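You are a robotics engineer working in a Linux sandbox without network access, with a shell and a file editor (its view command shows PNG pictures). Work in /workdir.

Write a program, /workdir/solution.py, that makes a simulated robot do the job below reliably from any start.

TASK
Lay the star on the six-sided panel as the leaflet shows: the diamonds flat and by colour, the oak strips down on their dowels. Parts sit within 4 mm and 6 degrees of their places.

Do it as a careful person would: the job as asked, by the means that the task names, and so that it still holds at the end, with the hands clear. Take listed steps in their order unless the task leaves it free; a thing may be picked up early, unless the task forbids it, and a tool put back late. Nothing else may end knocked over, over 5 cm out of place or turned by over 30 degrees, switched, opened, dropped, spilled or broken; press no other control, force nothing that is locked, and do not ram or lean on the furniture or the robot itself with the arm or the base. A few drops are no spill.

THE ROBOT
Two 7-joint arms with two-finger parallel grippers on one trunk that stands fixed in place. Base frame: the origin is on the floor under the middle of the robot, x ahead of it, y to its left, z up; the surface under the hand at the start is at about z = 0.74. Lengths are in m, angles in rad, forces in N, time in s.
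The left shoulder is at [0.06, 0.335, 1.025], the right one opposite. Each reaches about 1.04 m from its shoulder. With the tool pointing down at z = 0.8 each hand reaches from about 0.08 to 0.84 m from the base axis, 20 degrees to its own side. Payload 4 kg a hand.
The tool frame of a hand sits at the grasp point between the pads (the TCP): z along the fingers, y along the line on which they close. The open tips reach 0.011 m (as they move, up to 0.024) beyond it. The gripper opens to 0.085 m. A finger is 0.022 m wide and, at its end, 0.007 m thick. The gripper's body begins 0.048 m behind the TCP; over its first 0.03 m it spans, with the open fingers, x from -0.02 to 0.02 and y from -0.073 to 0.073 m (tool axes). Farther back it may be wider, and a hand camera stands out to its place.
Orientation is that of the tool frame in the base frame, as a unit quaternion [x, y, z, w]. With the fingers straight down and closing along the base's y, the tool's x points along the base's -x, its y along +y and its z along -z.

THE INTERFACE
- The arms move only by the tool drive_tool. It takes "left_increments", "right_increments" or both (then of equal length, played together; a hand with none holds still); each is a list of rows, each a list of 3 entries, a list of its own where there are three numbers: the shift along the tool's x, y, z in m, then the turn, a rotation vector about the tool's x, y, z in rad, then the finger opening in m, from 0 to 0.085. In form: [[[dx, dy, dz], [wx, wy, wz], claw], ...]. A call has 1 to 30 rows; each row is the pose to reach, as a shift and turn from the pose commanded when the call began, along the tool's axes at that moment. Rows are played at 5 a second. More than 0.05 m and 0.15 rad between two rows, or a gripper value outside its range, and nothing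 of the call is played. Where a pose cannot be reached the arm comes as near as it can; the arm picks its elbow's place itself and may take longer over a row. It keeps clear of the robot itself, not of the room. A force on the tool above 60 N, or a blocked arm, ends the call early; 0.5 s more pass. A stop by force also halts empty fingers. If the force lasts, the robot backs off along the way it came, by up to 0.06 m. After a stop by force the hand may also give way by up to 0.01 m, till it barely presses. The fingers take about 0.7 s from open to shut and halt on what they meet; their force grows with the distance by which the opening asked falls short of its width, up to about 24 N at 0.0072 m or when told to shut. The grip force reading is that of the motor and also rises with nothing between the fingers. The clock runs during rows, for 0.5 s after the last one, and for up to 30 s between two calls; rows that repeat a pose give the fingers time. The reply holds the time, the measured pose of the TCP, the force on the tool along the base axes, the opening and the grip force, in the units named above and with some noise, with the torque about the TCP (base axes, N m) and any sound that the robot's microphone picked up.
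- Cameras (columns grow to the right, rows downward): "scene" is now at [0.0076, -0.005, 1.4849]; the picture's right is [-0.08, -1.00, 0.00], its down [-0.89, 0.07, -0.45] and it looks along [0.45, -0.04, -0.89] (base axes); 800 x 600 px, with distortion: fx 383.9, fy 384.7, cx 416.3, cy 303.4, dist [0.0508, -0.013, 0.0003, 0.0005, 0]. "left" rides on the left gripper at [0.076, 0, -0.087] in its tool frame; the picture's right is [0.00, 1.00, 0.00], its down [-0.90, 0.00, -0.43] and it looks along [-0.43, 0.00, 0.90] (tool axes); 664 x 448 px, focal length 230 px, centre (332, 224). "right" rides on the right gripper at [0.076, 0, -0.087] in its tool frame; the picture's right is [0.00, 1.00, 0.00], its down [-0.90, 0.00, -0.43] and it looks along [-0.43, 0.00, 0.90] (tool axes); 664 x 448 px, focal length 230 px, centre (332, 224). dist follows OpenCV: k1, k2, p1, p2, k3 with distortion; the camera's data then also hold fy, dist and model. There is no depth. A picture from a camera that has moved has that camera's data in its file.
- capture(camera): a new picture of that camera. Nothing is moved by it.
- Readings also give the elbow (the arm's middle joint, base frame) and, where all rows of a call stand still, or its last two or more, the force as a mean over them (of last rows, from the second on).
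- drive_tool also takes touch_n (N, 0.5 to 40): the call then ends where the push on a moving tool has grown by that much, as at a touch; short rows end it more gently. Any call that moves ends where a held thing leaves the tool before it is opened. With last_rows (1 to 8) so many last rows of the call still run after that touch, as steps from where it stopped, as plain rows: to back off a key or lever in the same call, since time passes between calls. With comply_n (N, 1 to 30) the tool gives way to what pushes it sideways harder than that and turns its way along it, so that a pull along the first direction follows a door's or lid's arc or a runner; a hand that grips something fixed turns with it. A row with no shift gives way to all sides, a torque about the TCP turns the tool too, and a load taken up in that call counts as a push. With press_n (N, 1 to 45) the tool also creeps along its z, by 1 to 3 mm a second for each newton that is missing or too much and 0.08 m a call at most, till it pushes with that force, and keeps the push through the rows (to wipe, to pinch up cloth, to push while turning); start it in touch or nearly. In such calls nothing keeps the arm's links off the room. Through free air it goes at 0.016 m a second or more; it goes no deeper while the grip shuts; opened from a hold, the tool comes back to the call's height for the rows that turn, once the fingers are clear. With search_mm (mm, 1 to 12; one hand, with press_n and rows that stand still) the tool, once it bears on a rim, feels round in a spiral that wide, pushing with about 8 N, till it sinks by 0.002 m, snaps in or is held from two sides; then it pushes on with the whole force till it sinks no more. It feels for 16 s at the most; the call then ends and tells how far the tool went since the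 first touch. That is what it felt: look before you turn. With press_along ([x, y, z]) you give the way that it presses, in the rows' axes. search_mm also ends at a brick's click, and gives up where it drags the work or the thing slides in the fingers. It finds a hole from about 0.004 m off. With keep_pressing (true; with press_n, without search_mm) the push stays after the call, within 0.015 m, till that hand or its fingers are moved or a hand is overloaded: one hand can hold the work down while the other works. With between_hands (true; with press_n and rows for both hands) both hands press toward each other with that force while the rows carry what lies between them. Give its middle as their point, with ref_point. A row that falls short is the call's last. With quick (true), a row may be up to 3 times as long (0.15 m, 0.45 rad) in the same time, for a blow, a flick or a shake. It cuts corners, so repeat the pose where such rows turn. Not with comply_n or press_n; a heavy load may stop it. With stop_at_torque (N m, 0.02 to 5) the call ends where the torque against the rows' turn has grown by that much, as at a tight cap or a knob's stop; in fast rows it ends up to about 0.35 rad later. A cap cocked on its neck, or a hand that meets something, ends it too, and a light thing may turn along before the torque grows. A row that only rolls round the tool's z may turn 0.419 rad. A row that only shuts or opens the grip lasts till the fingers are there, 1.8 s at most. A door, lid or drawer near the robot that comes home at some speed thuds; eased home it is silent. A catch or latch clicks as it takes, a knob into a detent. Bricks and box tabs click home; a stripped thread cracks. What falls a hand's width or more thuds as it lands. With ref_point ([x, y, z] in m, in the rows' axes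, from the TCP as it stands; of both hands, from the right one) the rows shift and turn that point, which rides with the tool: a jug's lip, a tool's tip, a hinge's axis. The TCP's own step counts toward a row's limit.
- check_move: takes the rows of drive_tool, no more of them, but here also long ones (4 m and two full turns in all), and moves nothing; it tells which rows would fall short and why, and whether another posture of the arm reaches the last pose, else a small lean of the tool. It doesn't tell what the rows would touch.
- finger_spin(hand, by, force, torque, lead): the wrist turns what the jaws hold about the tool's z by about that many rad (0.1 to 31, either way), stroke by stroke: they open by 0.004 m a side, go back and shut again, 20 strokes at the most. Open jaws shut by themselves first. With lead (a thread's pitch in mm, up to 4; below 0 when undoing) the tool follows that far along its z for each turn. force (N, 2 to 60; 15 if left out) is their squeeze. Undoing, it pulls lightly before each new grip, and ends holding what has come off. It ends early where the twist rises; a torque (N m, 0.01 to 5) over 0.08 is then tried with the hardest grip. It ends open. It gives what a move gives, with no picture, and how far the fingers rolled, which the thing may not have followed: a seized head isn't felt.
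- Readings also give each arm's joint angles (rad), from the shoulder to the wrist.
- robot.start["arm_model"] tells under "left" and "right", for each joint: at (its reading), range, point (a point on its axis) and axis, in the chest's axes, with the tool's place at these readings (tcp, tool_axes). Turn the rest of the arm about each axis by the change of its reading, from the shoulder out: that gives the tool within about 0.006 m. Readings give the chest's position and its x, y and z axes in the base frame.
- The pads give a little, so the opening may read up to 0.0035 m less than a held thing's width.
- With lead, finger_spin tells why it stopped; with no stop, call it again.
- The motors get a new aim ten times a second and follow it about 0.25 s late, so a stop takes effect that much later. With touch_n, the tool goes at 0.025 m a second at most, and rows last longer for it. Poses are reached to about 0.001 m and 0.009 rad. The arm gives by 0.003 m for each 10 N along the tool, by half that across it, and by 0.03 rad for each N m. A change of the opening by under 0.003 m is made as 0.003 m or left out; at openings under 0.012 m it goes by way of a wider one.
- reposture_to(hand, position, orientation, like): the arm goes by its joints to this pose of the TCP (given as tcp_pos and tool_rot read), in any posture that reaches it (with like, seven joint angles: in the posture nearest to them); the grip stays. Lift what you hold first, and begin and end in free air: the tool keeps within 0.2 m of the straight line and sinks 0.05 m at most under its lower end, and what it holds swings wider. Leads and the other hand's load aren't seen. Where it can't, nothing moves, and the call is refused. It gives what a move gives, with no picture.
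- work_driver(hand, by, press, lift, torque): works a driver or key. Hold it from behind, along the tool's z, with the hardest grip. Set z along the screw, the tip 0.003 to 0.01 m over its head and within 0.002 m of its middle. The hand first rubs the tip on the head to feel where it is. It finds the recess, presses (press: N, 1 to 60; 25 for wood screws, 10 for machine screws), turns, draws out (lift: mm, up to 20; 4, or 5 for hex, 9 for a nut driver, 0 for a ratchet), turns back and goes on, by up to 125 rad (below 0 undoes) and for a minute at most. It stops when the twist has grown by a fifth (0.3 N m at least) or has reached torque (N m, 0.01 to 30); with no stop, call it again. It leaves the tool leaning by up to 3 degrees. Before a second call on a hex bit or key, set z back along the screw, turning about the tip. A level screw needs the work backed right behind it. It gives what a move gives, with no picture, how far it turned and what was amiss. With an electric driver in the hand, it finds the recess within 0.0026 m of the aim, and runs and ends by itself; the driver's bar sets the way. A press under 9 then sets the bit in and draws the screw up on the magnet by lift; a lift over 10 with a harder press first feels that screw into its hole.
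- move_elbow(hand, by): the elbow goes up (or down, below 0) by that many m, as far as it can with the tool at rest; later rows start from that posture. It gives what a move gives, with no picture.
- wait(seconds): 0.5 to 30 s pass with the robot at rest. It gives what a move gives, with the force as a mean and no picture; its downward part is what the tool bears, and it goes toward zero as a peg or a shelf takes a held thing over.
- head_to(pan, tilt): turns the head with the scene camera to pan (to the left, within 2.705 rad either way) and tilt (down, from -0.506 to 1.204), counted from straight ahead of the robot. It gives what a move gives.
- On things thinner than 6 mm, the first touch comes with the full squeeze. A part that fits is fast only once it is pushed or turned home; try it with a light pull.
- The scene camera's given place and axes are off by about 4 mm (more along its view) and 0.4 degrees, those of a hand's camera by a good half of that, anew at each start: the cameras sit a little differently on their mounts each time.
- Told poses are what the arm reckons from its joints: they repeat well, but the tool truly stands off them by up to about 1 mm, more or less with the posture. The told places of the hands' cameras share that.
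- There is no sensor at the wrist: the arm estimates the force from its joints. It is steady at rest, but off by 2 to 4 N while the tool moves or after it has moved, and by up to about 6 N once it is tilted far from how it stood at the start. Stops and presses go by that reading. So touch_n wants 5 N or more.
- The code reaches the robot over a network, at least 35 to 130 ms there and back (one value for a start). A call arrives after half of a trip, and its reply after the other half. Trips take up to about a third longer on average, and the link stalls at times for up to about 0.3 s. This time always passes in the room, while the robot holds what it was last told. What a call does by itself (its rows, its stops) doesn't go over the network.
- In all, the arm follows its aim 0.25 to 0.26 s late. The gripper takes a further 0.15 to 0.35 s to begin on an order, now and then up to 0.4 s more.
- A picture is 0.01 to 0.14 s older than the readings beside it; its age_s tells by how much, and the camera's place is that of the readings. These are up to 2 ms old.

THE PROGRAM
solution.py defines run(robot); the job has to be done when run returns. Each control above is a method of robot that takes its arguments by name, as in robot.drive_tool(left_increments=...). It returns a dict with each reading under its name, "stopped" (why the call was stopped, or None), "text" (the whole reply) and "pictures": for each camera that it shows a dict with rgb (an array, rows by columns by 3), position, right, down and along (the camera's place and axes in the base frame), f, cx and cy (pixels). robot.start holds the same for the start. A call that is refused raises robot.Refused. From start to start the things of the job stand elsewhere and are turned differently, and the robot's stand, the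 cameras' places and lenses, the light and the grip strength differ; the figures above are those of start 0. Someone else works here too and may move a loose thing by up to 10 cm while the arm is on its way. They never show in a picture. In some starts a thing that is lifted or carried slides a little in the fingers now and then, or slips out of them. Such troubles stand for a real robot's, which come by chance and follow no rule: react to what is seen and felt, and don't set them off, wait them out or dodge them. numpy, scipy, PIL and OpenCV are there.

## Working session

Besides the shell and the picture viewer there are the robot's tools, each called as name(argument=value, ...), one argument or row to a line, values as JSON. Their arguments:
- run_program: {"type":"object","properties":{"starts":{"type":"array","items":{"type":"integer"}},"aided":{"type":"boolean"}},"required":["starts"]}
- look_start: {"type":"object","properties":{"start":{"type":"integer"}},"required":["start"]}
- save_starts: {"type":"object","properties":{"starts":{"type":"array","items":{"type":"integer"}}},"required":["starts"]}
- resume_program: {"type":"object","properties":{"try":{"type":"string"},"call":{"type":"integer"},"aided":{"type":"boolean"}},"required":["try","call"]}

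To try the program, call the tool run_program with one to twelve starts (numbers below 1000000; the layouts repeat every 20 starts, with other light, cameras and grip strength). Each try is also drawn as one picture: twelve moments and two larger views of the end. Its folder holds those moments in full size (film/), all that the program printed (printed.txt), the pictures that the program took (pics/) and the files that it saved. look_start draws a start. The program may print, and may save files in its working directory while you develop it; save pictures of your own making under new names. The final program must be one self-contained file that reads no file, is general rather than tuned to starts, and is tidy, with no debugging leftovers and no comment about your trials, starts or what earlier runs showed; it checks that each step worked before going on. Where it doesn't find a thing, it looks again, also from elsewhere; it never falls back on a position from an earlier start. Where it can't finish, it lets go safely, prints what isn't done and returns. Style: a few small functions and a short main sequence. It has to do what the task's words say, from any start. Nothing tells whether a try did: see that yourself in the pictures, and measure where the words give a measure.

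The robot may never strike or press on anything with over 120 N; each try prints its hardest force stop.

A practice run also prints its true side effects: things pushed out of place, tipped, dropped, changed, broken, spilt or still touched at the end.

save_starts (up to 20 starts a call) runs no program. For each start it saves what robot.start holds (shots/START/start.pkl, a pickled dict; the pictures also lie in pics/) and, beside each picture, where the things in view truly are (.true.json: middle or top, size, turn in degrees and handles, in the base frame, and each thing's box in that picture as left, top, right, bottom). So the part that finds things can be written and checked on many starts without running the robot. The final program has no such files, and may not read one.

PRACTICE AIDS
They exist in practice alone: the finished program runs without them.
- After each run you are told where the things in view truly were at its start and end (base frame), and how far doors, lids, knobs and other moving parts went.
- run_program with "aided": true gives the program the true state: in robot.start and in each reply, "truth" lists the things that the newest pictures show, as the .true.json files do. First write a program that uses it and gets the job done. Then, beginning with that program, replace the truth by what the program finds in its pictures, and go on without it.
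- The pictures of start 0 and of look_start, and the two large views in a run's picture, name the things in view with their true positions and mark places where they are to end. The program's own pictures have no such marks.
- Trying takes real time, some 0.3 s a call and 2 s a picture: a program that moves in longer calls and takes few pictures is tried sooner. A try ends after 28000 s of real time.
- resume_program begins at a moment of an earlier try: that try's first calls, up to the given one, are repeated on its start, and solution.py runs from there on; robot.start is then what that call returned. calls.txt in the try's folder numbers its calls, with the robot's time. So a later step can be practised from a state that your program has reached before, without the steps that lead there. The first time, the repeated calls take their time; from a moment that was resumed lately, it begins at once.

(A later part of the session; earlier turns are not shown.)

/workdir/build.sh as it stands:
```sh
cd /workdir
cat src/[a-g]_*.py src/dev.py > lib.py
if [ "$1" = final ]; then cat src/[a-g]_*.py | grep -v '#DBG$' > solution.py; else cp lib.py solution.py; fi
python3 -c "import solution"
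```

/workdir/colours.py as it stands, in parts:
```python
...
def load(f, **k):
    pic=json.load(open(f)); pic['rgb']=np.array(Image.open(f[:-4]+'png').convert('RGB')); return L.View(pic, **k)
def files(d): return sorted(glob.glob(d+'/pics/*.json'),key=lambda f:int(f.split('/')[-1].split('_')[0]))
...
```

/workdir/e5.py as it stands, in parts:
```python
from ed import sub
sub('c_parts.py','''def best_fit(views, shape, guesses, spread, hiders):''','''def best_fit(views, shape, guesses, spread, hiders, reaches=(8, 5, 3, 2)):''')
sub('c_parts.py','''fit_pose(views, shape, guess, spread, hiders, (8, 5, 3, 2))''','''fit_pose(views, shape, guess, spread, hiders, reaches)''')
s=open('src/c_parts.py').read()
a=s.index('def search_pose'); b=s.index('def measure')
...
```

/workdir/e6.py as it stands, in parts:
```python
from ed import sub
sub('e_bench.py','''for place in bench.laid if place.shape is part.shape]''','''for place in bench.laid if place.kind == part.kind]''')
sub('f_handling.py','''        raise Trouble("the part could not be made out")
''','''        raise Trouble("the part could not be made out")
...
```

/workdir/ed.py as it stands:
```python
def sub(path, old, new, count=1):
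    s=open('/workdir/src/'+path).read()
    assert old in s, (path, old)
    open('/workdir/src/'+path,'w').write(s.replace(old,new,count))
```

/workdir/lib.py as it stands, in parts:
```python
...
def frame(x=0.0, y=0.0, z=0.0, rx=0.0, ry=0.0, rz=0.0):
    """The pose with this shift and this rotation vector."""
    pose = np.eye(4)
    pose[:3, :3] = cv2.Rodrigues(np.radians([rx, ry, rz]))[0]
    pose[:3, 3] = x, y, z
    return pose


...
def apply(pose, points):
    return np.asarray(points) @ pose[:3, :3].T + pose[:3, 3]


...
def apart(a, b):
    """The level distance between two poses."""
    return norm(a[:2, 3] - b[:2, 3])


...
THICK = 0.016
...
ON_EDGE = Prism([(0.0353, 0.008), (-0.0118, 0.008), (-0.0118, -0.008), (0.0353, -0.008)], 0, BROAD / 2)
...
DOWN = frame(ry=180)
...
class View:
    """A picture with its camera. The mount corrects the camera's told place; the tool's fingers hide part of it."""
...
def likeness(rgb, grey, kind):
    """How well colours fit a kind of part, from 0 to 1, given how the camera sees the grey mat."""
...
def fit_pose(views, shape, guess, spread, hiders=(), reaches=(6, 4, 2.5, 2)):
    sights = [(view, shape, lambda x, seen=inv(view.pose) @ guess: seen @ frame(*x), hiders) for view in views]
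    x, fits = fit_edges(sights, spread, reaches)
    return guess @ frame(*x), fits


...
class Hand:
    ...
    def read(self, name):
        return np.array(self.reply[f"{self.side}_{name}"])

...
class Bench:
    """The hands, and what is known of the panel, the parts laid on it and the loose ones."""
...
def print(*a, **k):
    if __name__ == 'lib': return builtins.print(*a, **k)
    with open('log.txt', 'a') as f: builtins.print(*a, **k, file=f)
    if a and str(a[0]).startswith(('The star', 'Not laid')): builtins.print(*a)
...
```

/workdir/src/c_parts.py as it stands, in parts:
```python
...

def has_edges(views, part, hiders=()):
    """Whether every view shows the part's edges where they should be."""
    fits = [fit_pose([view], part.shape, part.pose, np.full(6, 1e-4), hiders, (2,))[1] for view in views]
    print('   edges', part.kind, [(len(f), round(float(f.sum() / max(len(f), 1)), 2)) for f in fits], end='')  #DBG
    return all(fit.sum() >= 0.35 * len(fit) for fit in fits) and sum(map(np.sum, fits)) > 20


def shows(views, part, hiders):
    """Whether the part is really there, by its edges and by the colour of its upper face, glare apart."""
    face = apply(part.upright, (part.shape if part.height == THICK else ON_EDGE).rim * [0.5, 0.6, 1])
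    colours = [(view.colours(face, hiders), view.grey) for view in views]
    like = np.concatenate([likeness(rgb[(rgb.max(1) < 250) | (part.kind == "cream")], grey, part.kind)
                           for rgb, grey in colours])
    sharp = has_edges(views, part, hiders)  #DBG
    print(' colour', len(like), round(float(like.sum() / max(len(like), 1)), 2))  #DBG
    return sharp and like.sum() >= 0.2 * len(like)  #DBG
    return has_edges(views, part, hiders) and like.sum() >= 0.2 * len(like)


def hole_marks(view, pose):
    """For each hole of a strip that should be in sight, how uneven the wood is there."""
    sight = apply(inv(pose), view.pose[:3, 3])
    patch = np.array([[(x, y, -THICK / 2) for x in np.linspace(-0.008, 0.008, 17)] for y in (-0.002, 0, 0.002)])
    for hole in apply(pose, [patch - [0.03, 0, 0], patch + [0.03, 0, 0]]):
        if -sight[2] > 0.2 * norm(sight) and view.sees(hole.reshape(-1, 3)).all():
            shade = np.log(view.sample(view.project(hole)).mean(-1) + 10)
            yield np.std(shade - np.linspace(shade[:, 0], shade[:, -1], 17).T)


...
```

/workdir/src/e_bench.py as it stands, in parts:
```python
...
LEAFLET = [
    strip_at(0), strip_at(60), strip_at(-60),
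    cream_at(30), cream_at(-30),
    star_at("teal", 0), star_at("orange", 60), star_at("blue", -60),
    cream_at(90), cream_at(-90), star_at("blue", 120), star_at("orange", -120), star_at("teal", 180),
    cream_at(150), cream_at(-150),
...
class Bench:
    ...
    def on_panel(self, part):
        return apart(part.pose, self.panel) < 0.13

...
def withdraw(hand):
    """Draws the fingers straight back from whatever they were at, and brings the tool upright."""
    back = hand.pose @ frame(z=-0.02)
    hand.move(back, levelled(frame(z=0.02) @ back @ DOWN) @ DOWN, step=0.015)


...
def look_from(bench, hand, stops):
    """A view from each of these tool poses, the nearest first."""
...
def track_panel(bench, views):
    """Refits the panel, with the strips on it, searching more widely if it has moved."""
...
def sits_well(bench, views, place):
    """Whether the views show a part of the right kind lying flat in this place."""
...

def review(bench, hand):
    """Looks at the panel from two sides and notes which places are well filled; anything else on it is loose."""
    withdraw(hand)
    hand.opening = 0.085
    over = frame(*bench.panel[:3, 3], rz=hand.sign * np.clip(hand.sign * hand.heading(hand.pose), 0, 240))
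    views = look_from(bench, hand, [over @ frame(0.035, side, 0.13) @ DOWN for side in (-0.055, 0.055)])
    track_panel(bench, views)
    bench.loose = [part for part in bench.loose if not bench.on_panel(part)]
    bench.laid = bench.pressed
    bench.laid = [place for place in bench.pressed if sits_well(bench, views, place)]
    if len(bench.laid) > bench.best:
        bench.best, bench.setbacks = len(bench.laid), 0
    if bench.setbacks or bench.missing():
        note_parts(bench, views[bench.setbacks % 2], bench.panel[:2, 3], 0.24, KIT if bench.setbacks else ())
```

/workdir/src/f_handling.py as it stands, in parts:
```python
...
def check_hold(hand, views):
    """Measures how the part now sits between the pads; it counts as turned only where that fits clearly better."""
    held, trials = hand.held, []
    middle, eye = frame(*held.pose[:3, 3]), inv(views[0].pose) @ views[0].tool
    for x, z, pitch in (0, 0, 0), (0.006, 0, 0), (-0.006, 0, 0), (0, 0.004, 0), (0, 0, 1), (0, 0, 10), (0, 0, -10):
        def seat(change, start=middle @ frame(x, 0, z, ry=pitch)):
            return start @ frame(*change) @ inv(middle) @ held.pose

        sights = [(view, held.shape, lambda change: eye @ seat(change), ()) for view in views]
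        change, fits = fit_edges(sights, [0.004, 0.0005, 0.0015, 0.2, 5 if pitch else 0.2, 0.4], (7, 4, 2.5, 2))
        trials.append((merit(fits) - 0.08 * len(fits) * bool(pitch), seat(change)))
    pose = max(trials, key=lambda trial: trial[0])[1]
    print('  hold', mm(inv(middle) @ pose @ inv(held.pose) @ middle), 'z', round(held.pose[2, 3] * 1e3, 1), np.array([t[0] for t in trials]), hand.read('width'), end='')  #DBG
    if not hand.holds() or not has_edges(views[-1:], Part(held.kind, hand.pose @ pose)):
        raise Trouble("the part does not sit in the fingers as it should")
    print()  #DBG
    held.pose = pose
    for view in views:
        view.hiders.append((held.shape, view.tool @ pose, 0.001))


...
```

```bash
cd /workdir && for s in 117 118 139; do echo == $s; grep -n "placed 2 \|  view" runs/033_start$s/log.txt | awk '/view/{v=$0} /placed 2/{print v " :: " $0}' | cut -c1-220 | sed 's/  */ /g' | head -32; done
```

```text
== 117
142: view 37 left 329.7 :: 146: placed 2 oak [ 0.63 0.26 -0.41 0.14 -0.47 -0.02] [0.76 0.86] edges oak [(91, 0.82), (108, 0.87)] colour 124 0.64
165: view 43 left 376.4 :: 169: placed 2 oak [ 0.56 0.03 -0.2 -0.47 -0.09 0.34] [0.7 0.36] edges oak [(92, 0.8), (100, 0.91)] colour 124 0.25
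189: view 49 right 423.5 :: 193: placed 2 oak [ 0.58 0.08 -0.07 1.47 1.02 1.45] [1.74 1.14] edges oak [(75, 0.87), (79, 0.78)] colour 121 0.51
214: view 55 right 468.9 :: 218: placed 2 oak [ 0.05 -0.61 0.88 1.33 0.67 1.15] [1.95 1.72] edges oak [(78, 0.85), (98, 0.87)] colour 119 0.45
240: view 61 left 515.0 :: 244: placed 2 oak [ 0.52 -0.11 0.13 -0.05 -0.34 0.48] [0.82 0.46] edges oak [(79, 0.8), (83, 0.87)] colour 124 0.24
267: view 67 left 560.8 :: 271: placed 2 oak [ 0.25 0.11 -0.18 0.61 -0.18 0.35] [0.59 0.42] edges oak [(55, 0.86), (86, 0.87)] colour 124 0.26
295: view 73 left 604.2 :: 299: placed 2 oak [ 0.22 0.44 -0.64 0.3 -0. 0.11] [0.62 0.68] edges oak [(79, 0.93), (76, 0.91)] colour 124 0.64
324: view 79 right 651.4 :: 328: placed 2 oak [ 0.11 0.57 -0.61 1.53 -0.35 -0.32] [1.13 1.11] edges oak [(85, 0.81), (63, 0.85)] colour 120 0.45
354: view 85 right 697.1 :: 358: placed 2 oak [ 0.34 1.03 -1.13 0.67 -0.53 -0.21] [1.41 1.67] edges oak [(69, 0.85), (71, 0.86)] colour 120 0.53
385: view 91 left 745.1 :: 389: placed 2 oak [ 0.07 0.08 0.24 1.29 -0.4 0.08] [0.35 0.82] edges oak [(74, 0.89), (57, 0.92)] colour 124 0.25
417: view 97 right 791.9 :: 421: placed 2 oak [ 0.28 0.62 -0.86 1.42 0.39 0.4 ] [1.23 1.39] edges oak [(65, 0.94), (76, 0.82)] colour 62 0.23
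445: view 101 right 826.0 :: 449: placed 2 oak [ 0.2 1.49 -1.68 1.53 -0.33 -0.21] [1.94 2.17] edges oak [(68, 0.89), (72, 0.86)] colour 120 0.54
478: view 107 right 877.1 :: 482: placed 2 oak [-0.07 0.49 -0.5 0.88 -0.04 0.04] [0.65 0.66] edges oak [(75, 0.87), (69, 0.88)] colour 120 0.53
512: view 113 left 925.8 :: 516: placed 2 oak [-0.03 0.08 0.16 1.22 -0.57 0.07] [0.32 0.89] edges oak [(73, 0.91), (56, 0.92)] colour 116 0.25
539: view 117 left 939.7 :: 543: placed 2 oak [-0.07 0.27 -0.48 1.29 -0.03 0.19] [0.65 0.69] edges oak [(57, 0.89), (68, 0.93)] colour 80 0.19
568: view 121 right 983.9 :: 572: placed 2 oak [-0.12 0.76 -1.53 1.09 0.47 0.46] [1.4 2.07] edges oak [(62, 0.87), (66, 0.87)] colour 62 0.17
591: view 124 right 1005.3 :: 595: placed 2 oak [-0.73 -0.55 1.02 0.47 0.44 0.43] [1.27 1.52] edges oak [(75, 0.9), (70, 0.83)] colour 121 0.51
621: view 128 right 1046.2 :: 625: placed 2 oak [ 0.36 0.89 -1.42 1.26 0.51 0.35] [1.43 2.02] edges oak [(62, 0.87), (66, 0.9)] colour 0 0.0
651: view 132 right 1087.0 :: 655: placed 2 oak [ 0.08 0.52 -0.83 1.19 0.5 0.36] [1.05 1.41] edges oak [(62, 0.9), (67, 0.92)] colour 62 0.16
693: view 140 right 1147.0 :: 697: placed 2 oak [-1.61 -0.6 0.61 0.36 -0.24 0.16] [1.85 0.9 ] edges oak [(73, 0.89), (66, 0.86)] colour 121 0.56
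729: view 146 right 1200.5 :: 733: placed 2 oak [-0.18 0.36 -0.5 1.18 -0.06 -0.04] [0.6 0.71] edges oak [(74, 0.86), (84, 0.86)] colour 86 0.64
761: view 150 left 1246.7 :: 765: placed 2 oak [ 0.05 0.24 -0.3 1.07 0.25 0.16] [0.55 0.66] edges oak [(68, 0.92), (62, 0.85)] colour 124 0.18
810: view 158 right 1338.9 :: 814: placed 2 oak [-1.87 -0.22 0.17 1.19 -0.54 0.01] [1.99 0.88] edges oak [(73, 0.89), (67, 0.86)] colour 121 0.55
848: view 164 right 1392.6 :: 852: placed 2 oak [ 0.1 0.52 -1.15 -1.71 -0.13 -0.11] [0.86 1.52] edges oak [(68, 0.8), (60, 0.86)] colour 91 0.11
898: view 172 right 1476.0 :: 902: placed 2 oak [-0.35 1.26 -1.84 2.2 -0.31 0.05] [1.63 2.41] edges oak [(72, 0.82), (62, 0.9)] colour 122 0.56
936: view 178 right 1534.3 :: 940: placed 2 oak [ 0.05 0.37 -1.27 0.93 0.01 0.17] [0.66 1.41] edges oak [(77, 0.83), (74, 0.78)] colour 124 0.16
967: view 185 right 1598.3 :: 971: placed 2 oak [-0.69 0.06 0.27 1.54 -0.02 -0.01] [0.75 0.5 ] edges oak [(75, 0.81), (66, 0.93)] colour 124 0.35
== 118
122: view 33 right 308.2 :: 126: placed 2 oak [-0.07 0.13 0.16 1.8 -0.29 0.3 ] [0.68 0.71] edges oak [(116, 0.81), (112, 0.75)] colour 124 0.82
145: view 39 right 354.8 :: 149: placed 2 oak [-0.19 0.03 0.24 3.33 -0.45 0.21] [0.71 1.18] edges oak [(98, 0.91), (109, 0.76)] colour 117 0.65
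169: view 45 right 398.7 :: 173: placed 2 oak [ 0.77 0.77 -1.19 0.55 -0.15 -0.13] [1.26 1.39] edges oak [(75, 0.85), (74, 0.82)] colour 87 0.64
194: view 51 right 444.7 :: 198: placed 2 oak [ 0.76 0.51 -0.88 0.31 -0.15 -0.1 ] [1.03 1.05] edges oak [(76, 0.89), (74, 0.9)] colour 48 0.26
220: view 57 left 493.6 :: 224: placed 2 oak [ 0.04 0.38 -1.49 -0.64 -0.43 0.06] [0.53 2.01] edges oak [(70, 0.84), (63, 0.9)] colour 67 0.32
247: view 63 left 540.3 :: 251: placed 2 oak [-0.09 0.25 -0.91 -0.15 -0.49 0.05] [0.37 1.42] edges oak [(69, 0.88), (73, 0.92)] colour 29 0.38
275: view 69 left 586.7 :: 279: placed 2 oak [ 0.1 1.14 -1.69 1.28 -0.23 -0.07] [1.4 2.07] edges oak [(78, 0.85), (78, 0.79)] colour 102 0.85
304: view 75 left 633.1 :: 308: placed 2 oak [-0.07 0.06 -0.34 -0.39 -0.31 -0.08] [0.22 0.71] edges oak [(68, 0.87), (61, 0.9)] colour 37 0.26
334: view 81 right 682.1 :: 338: placed 2 oak [ 0.71 1.21 -0.92 -0.84 -0.43 -0.26] [1.72 1.47] edges oak [(67, 0.85), (71, 0.89)] colour 89 0.61
365: view 87 left 731.6 :: 369: placed 2 oak [ 0.09 0.12 -0.05 1.43 -0.8 0.19] [0.52 0.95] edges oak [(72, 0.84), (55, 0.8)] colour 27 0.63
397: view 93 right 779.5 :: 401: placed 2 oak [ 0.06 0.55 -0.76 1.46 -0.47 0.23] [0.98 1.36] edges oak [(85, 0.84), (60, 0.86)] colour 117 0.69
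430: view 99 left 827.6 :: 434: placed 2 oak [-0.17 0.33 -0.81 1.45 -0.13 0.47] [1.01 1.13] edges oak [(64, 0.84), (56, 0.79)] colour 46 0.28
464: view 105 right 875.9 :: 468: placed 2 oak [-0.03 -0.49 1.09 1.28 0.91 0.67] [1.35 2.16] edges oak [(73, 0.83), (66, 0.83)] colour 100 0.66
500: view 111 left 930.6 :: 504: placed 2 oak [ 0.6 -0.02 0.15 1.5 0.78 0.7 ] [1.16 1.12] edges oak [(66, 0.89), (71, 0.81)] colour 107 0.46
537: view 117 right 985.9 :: 541: placed 2 oak [-0.94 -0.19 0.17 1.7 0.19 0.59] [1.42 0.59] edges oak [(52, 0.84), (59, 0.81)] colour 59 0.12
583: view 125 right 1051.6 :: 587: placed 2 oak [-1. 0.45 0.42 1.6 -0.1 0.17] [1.32 0.75] edges oak [(65, 0.87), (67, 0.87)] colour 96 0.62
621: view 131 right 1095.7 :: 625: placed 2 oak [0.79 0.5 0.2 1.5 0.09 0.72] [1.58 0.49] edges oak [(63, 0.9), (70, 0.82)] colour 85 0.61
== 139
105: view 29 right 249.8 :: 109: placed 2 oak [-1. 0.06 -1.4 -0.1 -0.75 -0.57] [1.3 2.17] edges oak [(78, 0.82), (65, 0.95)] colour 124 0.78
128: view 35 right 295.3 :: 132: placed 2 oak [-0.43 0.15 -0.72 1.16 -0.57 -0.21] [0.62 1.36] edges oak [(81, 0.8), (94, 0.77)] colour 121 0.79
152: view 41 right 338.0 :: 156: placed 2 oak [-0.06 -0.23 -0.11 1.18 0.23 0.74] [1.14 0.45] edges oak [(82, 0.75), (94, 0.81)] colour 120 0.78
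177: view 47 right 382.0 :: 181: placed 2 oak [-0.06 -0.59 0.75 1.87 0.63 0.56] [1.42 1.64] edges oak [(79, 0.85), (98, 0.88)] colour 119 0.83
203: view 53 left 426.7 :: 207: placed 2 oak [-0.24 -0.28 0.01 0.54 0.56 0.5 ] [0.88 0.64] edges oak [(93, 0.81), (83, 0.68)] colour 124 1.0
230: view 59 left 476.4 :: 234: placed 2 oak [-7.39 1.89 -4.56 0.73 -0.15 -0.1 ] [7.67 4.78] edges oak [(57, 0.75), (56, 0.71)] colour 121 0.98
253: view 63 right 517.1 :: 262: placed 2 oak [ 0.38 -0.64 0.49 1.07 0.91 1.16] [1.98 1.54] edges oak [(68, 0.68), (92, 0.79)] colour 122 0.73
281: view 69 left 562.6 :: 290: placed 2 oak [-0.13 -0.1 0.02 0.88 0.41 0.53] [0.76 0.54] edges oak [(97, 0.79), (83, 0.67)] colour 115 1.0
310: view 75 left 606.0 :: 319: placed 2 oak [ 3.6 -1.1 2.44 1.48 0.16 0.19] [3.94 2.8 ] edges oak [(55, 0.7), (65, 0.63)] colour 124 0.82
359: view 83 left 709.7 :: 368: placed 2 oak [-0.51 1.41 -3.76 -0.7 -0.4 0.36] [1.96 4.26] edges oak [(69, 0.78), (60, 0.8)] colour 109 0.97
389: view 89 right 755.4 :: 398: placed 2 oak [ 0.06 1.28 -1.75 2.6 -0.92 -0.41] [2.08 2.88] edges oak [(67, 0.83), (70, 0.73)] colour 120 0.78
420: view 95 left 801.4 :: 429: placed 2 oak [-0.47 1.48 -2.11 1.08 0.76 0.39] [2.12 2.89] edges oak [(61, 0.52), (53, 0.74)] colour 124 0.98
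452: view 101 right 846.6 :: 461: placed 2 oak [-0.56 0.5 -0.78 2.4 -0.74 -0.31] [1.22 1.73] edges oak [(64, 0.87), (75, 0.72)] colour 124 0.71
485: view 107 left 893.5 :: 494: placed 2 oak [-0.37 1.31 -2.31 0.97 0.23 0.39] [1.88 2.64] edges oak [(61, 0.58), (68, 0.72)] colour 124 0.98
514: view 111 right 934.3 :: 523: placed 2 oak [ 0.13 1.37 -1.89 2.36 -0.67 -0.16] [1.88 2.79] edges oak [(68, 0.87), (70, 0.71)] colour 119 0.77
548: view 117 right 984.6 :: 557: placed 2 oak [ 0.11 -0.32 0.61 1.79 0.38 0.51] [1.1 1.23] edges oak [(83, 0.83), (61, 0.82)] colour 117 0.82
584: view 123 left 1033.5 :: 593: placed 2 oak [-0.31 0.17 -0.51 2.45 -0.34 -0.07] [0.64 1.14] edges oak [(64, 0.8), (73, 0.65)] colour 121 0.77
616: view 127 right 1072.2 :: 625: placed 2 oak [ 0.23 1.4 -2.01 2.24 -0.57 -0.32] [2.06 2.8 ] edges oak [(66, 0.84), (70, 0.66)] colour 118 0.78
653: view 133 right 1124.1 :: 662: placed 2 oak [-0.28 -0.51 0.43 1.86 -0.9 0.06] [0.91 1.59] edges oak [(55, 0.71), (60, 0.78)] colour 124 0.77
691: view 139 left 1171.8 :: 700: placed 2 oak [-0.46 1.17 -3.92 -0.95 0.09 0.46] [1.83 4.15] edges oak [(60, 0.74), (66, 0.8)] colour 124 0.98
```

```bash
cd /workdir && python3 - <<'EOF'
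import re,glob
import numpy as np
A=[];B=[]
for f in sorted(glob.glob('runs/02[3-9]_*/log.txt')+glob.glob('runs/03*/log.txt')):
    Ls=open(f).read().split('\n')
    for i,l in enumerate(Ls):
        m=re.search(r'edges oak \[\((\d+), ([\d.]+)\), \((\d+), ([\d.]+)\)\] colour (\d+) ([\d.]+)',l)
        if not m: continue
        n1,f1,n2,f2,n,c=map(float,m.groups())
        if c<0.2 and n>0:
            (A if 'placed' in l else B).append((min(f1,f2),f[5:-8],i+1,c,re.sub(' +',' ',l if 'placed' in l else Ls[i-1])[:90]))
print('placed'); [print(*a) for a in sorted(A)]
print('loose'); [print(*a) for a in sorted(B)]
EOF
```

```text
placed
0.59 029_start31 210 0.01  placed 2 oak [-0.77 0.03 0.43 2.08 -0.05 -0.16] [0.91 0.77] edges oak [(102, 0.64), (112,
0.78 033_start117 940 0.16  placed 2 oak [ 0.05 0.37 -1.27 0.93 0.01 0.17] [0.66 1.41] edges oak [(77, 0.83), (74, 0.
0.8 033_start117 852 0.11  placed 2 oak [ 0.1 0.52 -1.15 -1.71 -0.13 -0.11] [0.86 1.52] edges oak [(68, 0.8), (60, 0
0.81 033_start118 541 0.12  placed 2 oak [-0.94 -0.19 0.17 1.7 0.19 0.59] [1.42 0.59] edges oak [(52, 0.84), (59, 0.8
0.85 033_start117 765 0.18  placed 2 oak [ 0.05 0.24 -0.3 1.07 0.25 0.16] [0.55 0.66] edges oak [(68, 0.92), (62, 0.8
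0.87 033_start117 572 0.17  placed 2 oak [-0.12 0.76 -1.53 1.09 0.47 0.46] [1.4 2.07] edges oak [(62, 0.87), (66, 0.8
0.89 033_start117 543 0.19  placed 2 oak [-0.07 0.27 -0.48 1.29 -0.03 0.19] [0.65 0.69] edges oak [(57, 0.89), (68, 0
0.9 033_start117 655 0.16  placed 2 oak [ 0.08 0.52 -0.83 1.19 0.5 0.36] [1.05 1.41] edges oak [(62, 0.9), (67, 0.92
loose
0.09 029_start31 94 0.16  measure oak [ 617.72 -342.75 755.52 2.06 -2.07 -89.79] roll 0 fit 0.52
```

```bash
cd /workdir && python3 - <<'EOF'
from ed import sub
sub('c_parts.py', '''    sharp = has_edges(views, part, hiders)  #DBG
''', '''    share = 0.1 if part.kind == "oak" else 0.2    # glare makes much of a strip as pale as the board
    sharp = has_edges(views, part, hiders)  #DBG
''')
sub('c_parts.py', 'return sharp and like.sum() >= 0.2 * len(like)  #DBG', 'return sharp and like.sum() >= share * len(like)  #DBG')
sub('c_parts.py', 'and like.sum() >= 0.2 * len(like)\n', 'and like.sum() >= share * len(like)\n')
sub('e_bench.py', '''def review(bench, hand):
    """Looks at the panel from two sides and notes which places are well filled; anything else on it is loose."""
    withdraw(hand)
    hand.opening = 0.085
    over = frame(*bench.panel[:3, 3], rz=hand.sign * np.clip(hand.sign * hand.heading(hand.pose), 0, 240))
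    views = look_from(bench, hand, [over @ frame(0.035, side, 0.13) @ DOWN for side in (-0.055, 0.055)])
    track_panel(bench, views)
    bench.loose = [part for part in bench.loose if not bench.on_panel(part)]
    bench.laid = bench.pressed
    bench.laid = [place for place in bench.pressed if sits_well(bench, views, place)]
''', '''def review(bench, hand):
    """Notes which places are well filled, looking from elsewhere when in doubt; anything else on the panel is loose."""
    withdraw(hand)
    hand.opening = 0.085
    heading, doubtful = np.clip(hand.sign * hand.heading(hand.pose), 0, 240), bench.pressed
    for turn in heading, (heading + 120) % 240:
        over = frame(*bench.panel[:3, 3], rz=hand.sign * turn)
        views = look_from(bench, hand, [over @ frame(0.035, side, 0.13) @ DOWN for side in (-0.055, 0.055)])
        track_panel(bench, views)
        bench.laid = bench.pressed
        doubtful = [place for place in doubtful if not sits_well(bench, views, place)]
        bench.laid = [place for place in bench.pressed if place not in doubtful]
        if not doubtful:
            break
        print('  DOUBT', [LEAFLET.index(p) for p in doubtful])  #DBG
    bench.loose = [part for part in bench.loose if not bench.on_panel(part)]
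''')
EOF
sh build.sh; awk '{ if (length($0) > 120 && $0 !~ /DBG/) print FILENAME": "FNR": "length($0) }' src/[a-g]_*.py; cat summ.py; sed -n 226,260p runs/033_start139/log.txt | cut -c1-170
```

```text
import sys,glob,re
for d in sorted(glob.glob(f'runs/{sys.argv[1]}_*'),key=lambda d:int(d.split('start')[1])):
    t=open(d+'/log.txt').read().splitlines()
    r=[l for l in t if l.startswith('ROUND')]
    last=r[-1] if r else ''
    cur=''; out=[]
    for i,l in enumerate(t):
        if l.startswith('ROUND'): cur=l.split()[2]
        if 'Looking again' in l:
            m=l.split('Looking again: ')[1]; m='SLIP' if 'left the tool' in m else 'drop' if 'on purpose' in m else m.replace('the ','')[:26]
            out.append(f'{i+1}/{cur}:{m}')
        elif l.startswith('  drag') or l.startswith('  aside') and l.split()[1]!='0' or 'FELL' in l or 'Error' in l: out.append(f"{i+1}/{cur}:{'FELL' if 'FELL' in l else l.split()[0]}")
    print('==',d[5:],'rounds',len(r),last[last.find(' t '):last.find('[',last.find(' t '))],'|',t[-1][:100]); print('   ','; '.join(out)[:int(sys.argv[2]) if len(sys.argv)>2 else 700])
  panel [485.09  22.41 761.27  -0.08  -0.03   0.51] 412 0.73
  down [0. 0.] [-0.64 -0.48 -5.26  0.07  0.22 -0.03] entry 11.0 0.012
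  pressed -0.53
  view 58 left 474.6
  view 59 left 476.4
  panel [485.66  22.76 760.93   0.03   0.08   0.5 ] 671 0.63
  placed 0 oak [ 0.34  1.1  -1.63  2.58  0.03 -0.  ] [1.51 2.03]   edges oak [(62, 0.73), (64, 0.82)] colour 118 1.0
  placed 1 oak [ 0.35 -0.56  1.25  1.   -0.84 -0.24] [0.99 2.22]   edges oak [(85, 0.8), (93, 0.85)] colour 117 1.0
  placed 2 oak [-7.39  1.89 -4.56  0.73 -0.15 -0.1 ] [7.67 4.78]   edges oak [(57, 0.75), (56, 0.71)] colour 121 0.98
  placed 3 cream [ 0.72 -0.33 -0.53  0.5  -0.15  0.06] [0.84 0.8 ]   edges cream [(72, 0.81), (72, 0.87)] colour 120 0.88
  placed 4 cream [-0.17 -0.47 -0.57 -0.34 -0.3   0.13] [0.61 0.75]   edges cream [(60, 0.93), (74, 0.65)] colour 120 1.0
  placed 5 teal [-0.31 -0.98  0.08 -0.84 -0.17  0.12] [1.2  0.42]   edges teal [(74, 0.76), (69, 0.73)] colour 120 1.0
  placed 6 orange [-0.22  0.09 -1.79  0.55 -0.31  1.39] [1.23 2.18]   edges orange [(69, 0.71), (76, 0.8)] colour 2 1.0
  placed 7 blue [ 0.32 -0.23  1.39  1.77 -0.04 -0.48] [0.92 2.04]   edges blue [(91, 0.71), (91, 0.76)] colour 120 1.0
   spot oak 0.48 [539.66 -51.24 766.93  30.  ] 
ROUND place 2 oak laid 7 loose 12 missing [] t 476.4 cpu 74 [ 0.35  0.56 -0.42  1.69  0.27  0.94  0.69]
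  grasp 11.409492739741058 30.0 -0.0054 [-15.   0.  25.   0.  -0.   0.]
  view 60 right 492.0
   spot oak 0.46 [541.66 -51.24 766.93  30.  ] 
  grasp 10.894765601988265 30.0 -0.0048 [-15.  -0.  25.   0.  -0.   0.]
  view 61 right 496.6
   holes [0.3  0.26 0.4  0.44]
  measure oak [ 533.33  -56.13  768.69    1.37    0.48 -149.59] roll 0 fit 0.82
   edges oak [(85, 0.84), (78, 0.81)] colour 124 0.98
  drag [-2.4   0.38] 0.09341880884593941
  pressed 0.07
  view 62 right 515.3
  view 63 right 517.1
  panel [487.21  23.31 760.98  -0.09   0.05   0.47] 543 0.65
  placed 0 oak [ 0.33  1.46 -1.81  2.33 -0.29 -0.36] [2.19 2.38]   edges oak [(78, 0.73), (68, 0.88)] colour 124 1.0
  placed 1 oak [ 0.13  0.76 -1.    1.59 -0.26 -0.07] [1.06 1.44]   edges oak [(62, 0.78), (79, 0.93)] colour 124 1.0
  placed 3 cream [ 0.35 -0.62 -0.67  0.04 -0.   -0.23] [0.87 0.69]   edges cream [(60, 0.96), (72, 0.85)] colour 120 1.0
  placed 4 cream [ 0.36 -0.31 -1.33 -0.38 -0.34 -0.5 ] [0.89 1.53]   edges cream [(67, 0.85), (65, 0.95)] colour 120 1.0
  placed 5 teal [ 0.5  -0.49 -0.3   0.14 -0.75 -0.47] [1.08 0.82]   edges teal [(88, 0.84), (75, 0.8)] colour 120 1.0
  placed 6 orange [-0.08 -0.23 -1.57  0.83  0.67  0.52] [0.7 2. ]   edges orange [(60, 0.85), (76, 0.85)] colour 120 1.0
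```

```bash
cd /workdir && cat > empty.py <<'EOF'
import sys, pickle, glob, io, contextlib, numpy as np, lib as L
from PIL import Image
from colours import files
from multiprocessing import Pool
def job(d):
    V=pickle.load(open(d+'/views.pkl','rb')); B=pickle.load(open(d+'/bench.pkl','rb'))
    fs=[f for f in files(d) if '/000_' not in f and 'scene' not in f]; out=[]; n=0
    for st in B:
        k=st['view']; views=[]
        if st['laid']!=list(range(len(st['laid']))) or abs(V[k-1][3][2,3]-0.891)>0.005: continue
        for i in k-2,k-1:
            pic,m,g,tool,w,side=V[i]; pic=dict(pic,rgb=np.array(Image.open(fs[i][:-4]+'png').convert('RGB'))); views.append(L.View(pic,m,g,tool,w))
        b=L.Bench.__new__(L.Bench); b.panel=st['panel']; b.home=st['home']
        for j in range(len(st['laid']),min(len(st['laid'])+2,18)):
            b.laid=[L.LEAFLET[i] for i in st['laid']]+[L.LEAFLET[j]]; buf=io.StringIO()
            with contextlib.redirect_stdout(buf): ok=L.sits_well(b,views,L.LEAFLET[j])
            n+=1
            if ok: out.append((d,k,' '.join(buf.getvalue().split())))
    return n,out
if __name__=='__main__':
    R=Pool(2).map(job,sorted(glob.glob('runs/033_*')))
    print(sum(r[0] for r in R)); [print(*o) for r in R for o in r[1]]
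EOF
timeout 570 python3 empty.py
```

```text
464
runs/033_start117 68 placed 9 cream [ 0.87 -0.42 -0.49 -0.69 -0.24 -0.35] [1.26 0.79] edges cream [(68, 0.5), (80, 0.41)] colour 120 0.35
runs/033_start117 74 placed 9 cream [ 0.77 -0.87 -0.59 -0.23 -0.22 -0.28] [1.41 0.71] edges cream [(70, 0.47), (54, 0.36)] colour 120 0.32
runs/033_start117 108 placed 15 oak [ 1.17 0.29 -0.22 0.59 0.19 -0. ] [1.21 0.46] edges oak [(70, 0.47), (54, 0.43)] colour 124 0.16
runs/033_start117 125 placed 15 oak [ 0.99 -0. 0.21 0.26 0.25 0.06] [1.03 0.49] edges oak [(66, 0.53), (55, 0.42)] colour 124 0.16
runs/033_start117 141 placed 15 oak [ 0.86 0.16 -0.3 0.36 -0.04 0.08] [0.92 0.38] edges oak [(66, 0.49), (62, 0.46)] colour 124 0.18
runs/033_start117 173 placed 17 oak [ 0. -1.19 -0.23 -0.12 -0.03 0.46] [1.67 0.27] edges oak [(63, 0.56), (64, 0.59)] colour 124 0.11
runs/033_start120 104 placed 15 oak [ 0.97 0.08 -0.06 0.06 -0.13 0.38] [1.12 0.18] edges oak [(66, 0.43), (54, 0.41)] colour 124 0.15
runs/033_start124 108 placed 15 oak [ 2.03 -0.34 -0.44 0.19 0.01 -0.27] [2.16 0.48] edges oak [(56, 0.35), (62, 0.45)] colour 124 0.17
runs/033_start126 118 placed 17 oak [ 0.6 -0.19 -0.45 -0.09 -0.07 0.47] [0.9 0.53] edges oak [(66, 0.59), (61, 0.62)] colour 119 0.11
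runs/033_start128 122 placed 17 oak [-0.18 0.17 -1.63 0.28 0.13 -0.25] [0.49 1.78] edges oak [(67, 0.57), (63, 0.58)] colour 124 0.12
runs/033_start132 108 placed 15 oak [ 0.68 0.15 -0.99 0.71 -0.55 -0.34] [1. 1.55] edges oak [(70, 0.46), (65, 0.46)] colour 124 0.14
runs/033_start132 114 placed 15 oak [ 0.1 -0.08 -0.46 0.3 -0.5 -0.34] [0.47 0.92] edges oak [(63, 0.48), (68, 0.5)] colour 124 0.16
runs/033_start132 120 placed 17 oak [-0.15 -0.02 -0.13 0.61 -0.5 1.04] [1.19 0.63] edges oak [(57, 0.57), (62, 0.4)] colour 124 0.19
runs/033_start132 130 placed 17 oak [-0.25 -0.24 0.32 -0.12 -0.01 0.75] [1.06 0.34] edges oak [(66, 0.55), (62, 0.58)] colour 120 0.1
runs/033_start134 118 placed 15 oak [-0.5 -0.08 -0.63 -0.11 -0.35 -0.95] [1.1 1. ] edges oak [(76, 0.47), (62, 0.45)] colour 120 0.11
runs/033_start134 124 placed 17 oak [-0.26 -0.71 -0.64 0.03 -1.03 -0.69] [1.44 1.66] edges oak [(62, 0.47), (61, 0.5)] colour 124 0.21
runs/033_start134 130 placed 17 oak [-0.01 0.32 -1.44 -0.16 0.11 -0.16] [0.5 1.57] edges oak [(68, 0.59), (60, 0.61)] colour 122 0.1
runs/033_start134 134 placed 17 oak [-0.19 -0.87 0.22 0.11 0.05 -0.09] [0.99 0.29] edges oak [(67, 0.61), (64, 0.58)] colour 124 0.13
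runs/033_start137 118 placed 17 oak [-1.56 1.18 -1.24 0.08 0.57 -0.86] [2.59 1.8 ] edges oak [(69, 0.54), (63, 0.49)] colour 118 0.13
```

```bash
cd /workdir && sed -i 's/if ok: out.append/out.append/; s#glob.glob(.runs/033_\*.)#glob.glob("runs/033_*")+glob.glob("runs/028_*")#; s#print(sum(r\[0\] for r in R)); .*#open("empty.txt","w").write("\\n".join(o[2] for r in R for o in r[1]))#; s#views.append(L.View(pic,m,g,tool,w))#views.append(L.View(pic,m,g if g[1]>2 else g*100,tool,w))#' empty.py && timeout 570 python3 empty.py; cat > pl2.py <<'EOF'
import re,glob,cv2,numpy as np
rx=re.compile(r'placed (\d+) (\w+) \[.*?\] \[ *([\d.]+) +([\d.]+) *\] +edges \w+ \[\((\d+), ([\d.]+)\), \((\d+), ([\d.]+)\)\] colour (\d+) ([\d.]+)')
def parse(t):
    for m in rx.finditer(t):
        k=m[2]; sw,up,n1,f1,n2,f2,n,c=map(float,m.groups()[2:])
        if sw<3.6 and up<6.5 and min(f1,f2)>=0.35: yield k,(n1*f1+n2*f2)/(n1+n2),c if n else 1.0,n
T=[x for f in glob.glob('runs/028_*/log.txt')+glob.glob('runs/033_*/log.txt') for x in parse(open(f).read())]
E=list(parse(open('empty.txt').read()))
ims=[]
for kinds in ['oak'],['cream'],['teal','orange','blue']:
    im=np.full((560,600,3),255,np.uint8); px=lambda e,c:(int((e-0.3)/0.7*600),int(530-c*500))
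    for e in np.arange(.4,1,.1): cv2.line(im,px(e,0),px(e,1),(220,)*3); cv2.putText(im,f'{e:.1f}',(px(e,0)[0]-10,552),0,.4,0)
    for c in np.arange(0,1.01,.1): cv2.line(im,px(.3,c),px(1,c),(220,)*3); cv2.putText(im,f'{c:.1f}',(2,px(0,c)[1]),0,.4,0)
    for S,col in (T,(0,150,0)),(E,(0,0,255)):
        for k,e,c,n in S:
            if k in kinds: cv2.circle(im,px(e,c),2,col,-1)
    cv2.putText(im,kinds[0]+' edge/colour',(60,20),0,.6,0); ims.append(im)
cv2.imwrite('pics/s.png',np.hstack(ims)); print(len(T),len(E))
EOF
python3 pl2.py
```

```text
4771 446
```

View /workdir/pics/s.png

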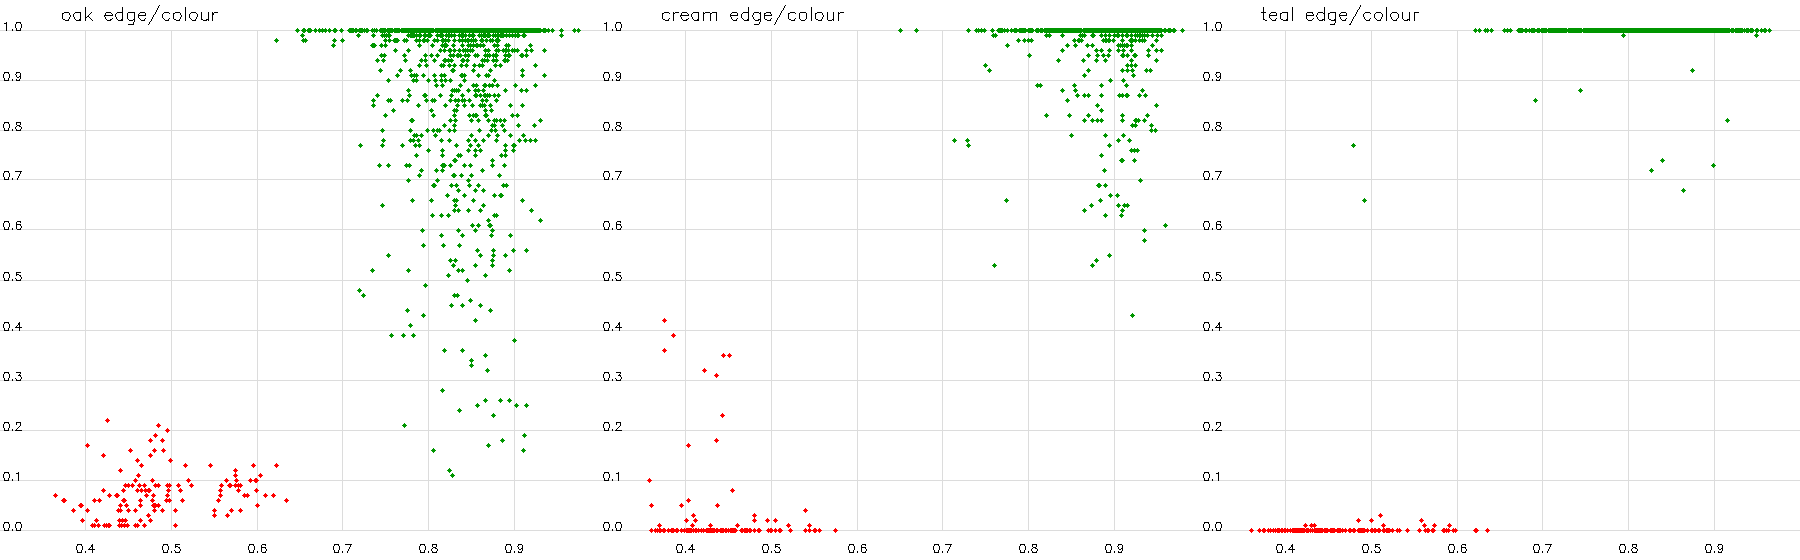

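```bash
cd /workdir && python3 - <<'EOF'
import re,glob
rx=re.compile(r'^ +edges (\w+) \[\((\d+), ([\d.]+)\), \((\d+), ([\d.]+)\)\] colour (\d+) ([\d.]+)')
N=0
for f in sorted(glob.glob('runs/02[3-9]_*/log.txt')+glob.glob('runs/03*/log.txt')):
    Ls=open(f).read().split('\n')
    for i,l in enumerate(Ls):
        m=rx.search(l)
        if not m: continue
        n1,f1,n2,f2,n,c=map(float,m.groups()[1:]); e=(n1*f1+n2*f2)/(n1+n2); c=c if n else 1
        N+=1
        old=min(f1,f2)>=.35 and c>=.2; new=min(f1,f2)>=.35 and e+.5*c>.76 and (c>=.2 or m[1]=='oak')
        if old!=new: print(f[5:-8],i+1,old,new,round(e,2),c,' '.join(Ls[i-1].split())[:80],'|',' / '.join(' '.join(x.split())[:45] for x in Ls[i+1:i+5]))
print(N)
EOF
```

```text
024_start31 234 True False 0.48 0.5 measure cream [ 407.87 -174.11 755.61 1.6 -6.16 -90.73] roll 0 fit 0.53 | grasp 4.7861231909634325 -91.0 -0.0005 [ 0. 0 / gripped 0.0 [ 0.71 1.26 -5.66 -0.09 -0.02 -0. / Looking again: the fingers missed the part / view 56 right 539.3
028_start31 402 True False 0.52 0.4 measure cream [ 407.82 -174.57 754.43 3.03 -4.49 -90.37] roll 0 fit 0.52 | grasp 7.234364448429357 -30.0 -0.0035 [ 0. 0. / drag [ 0. 19.46] -2.737992328491986e-17 / view 89 right 785.4 / view 90 right 787.3
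1490
```

```bash
cd /workdir && python3 - <<'EOF'
from ed import sub
s=open('src/c_parts.py').read()
a=s.index('def has_edges'); b=s.index('def hole_marks')
s=s[:a]+'''def edge_share(views, part, hiders=()):
    """How much of the part's edges lies where it should, or 0 if any one view shows too little of them."""
    fits = [fit_pose([view], part.shape, part.pose, np.full(6, 1e-4), hiders, (2,))[1] for view in views]
    print('   edges', part.kind, [(len(f), round(float(f.sum() / max(len(f), 1)), 2)) for f in fits], end='')  #DBG
    enough = all(fit.sum() >= 0.35 * len(fit) for fit in fits) and sum(map(np.sum, fits)) > 20
    return np.concatenate(fits).mean() if enough else 0


def shows(views, part, hiders):
    """Whether the part is really there, by its edges and by the colour of its upper face, glare apart."""
    face = apply(part.upright, (part.shape if part.height == THICK else ON_EDGE).rim * [0.5, 0.6, 1])
    colours = [(view.colours(face, hiders), view.grey) for view in views]
    like = [likeness(rgb[(rgb.max(1) < 250) | (part.kind == "cream")], grey, part.kind) for rgb, grey in colours]
    colour = np.concatenate([*like, np.full(5, 0.4)]).mean()    # a face all in glare speaks neither for nor against
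    edges = edge_share(views, part, hiders)
    print(' colour', sum(map(len, like)), round(float(colour), 2))  #DBG
    return edges + colour / 2 > 0.76 and (colour > 0.2 or part.kind == "oak")


'''+s[b:]
open('src/c_parts.py','w').write(s)
sub('f_handling.py','not has_edges(','not edge_share(')
EOF
sh build.sh; grep -n has_edges src/*.py; awk '{ if (length($0) > 120 && $0 !~ /DBG/) print FILENAME": "FNR": "length($0) }' src/[a-g]_*.py
sed -i 's/^            out.append((d,k/            if ok: out.append((d,k/' empty.py; timeout 570 python3 empty.py; echo "empty places that pass:"; cat empty.txt; sed -i "s/elif l.startswith('  drag')/elif l.startswith(('  drag','  DOUBT'))/" summ.py
```

```text
empty places that pass:
```

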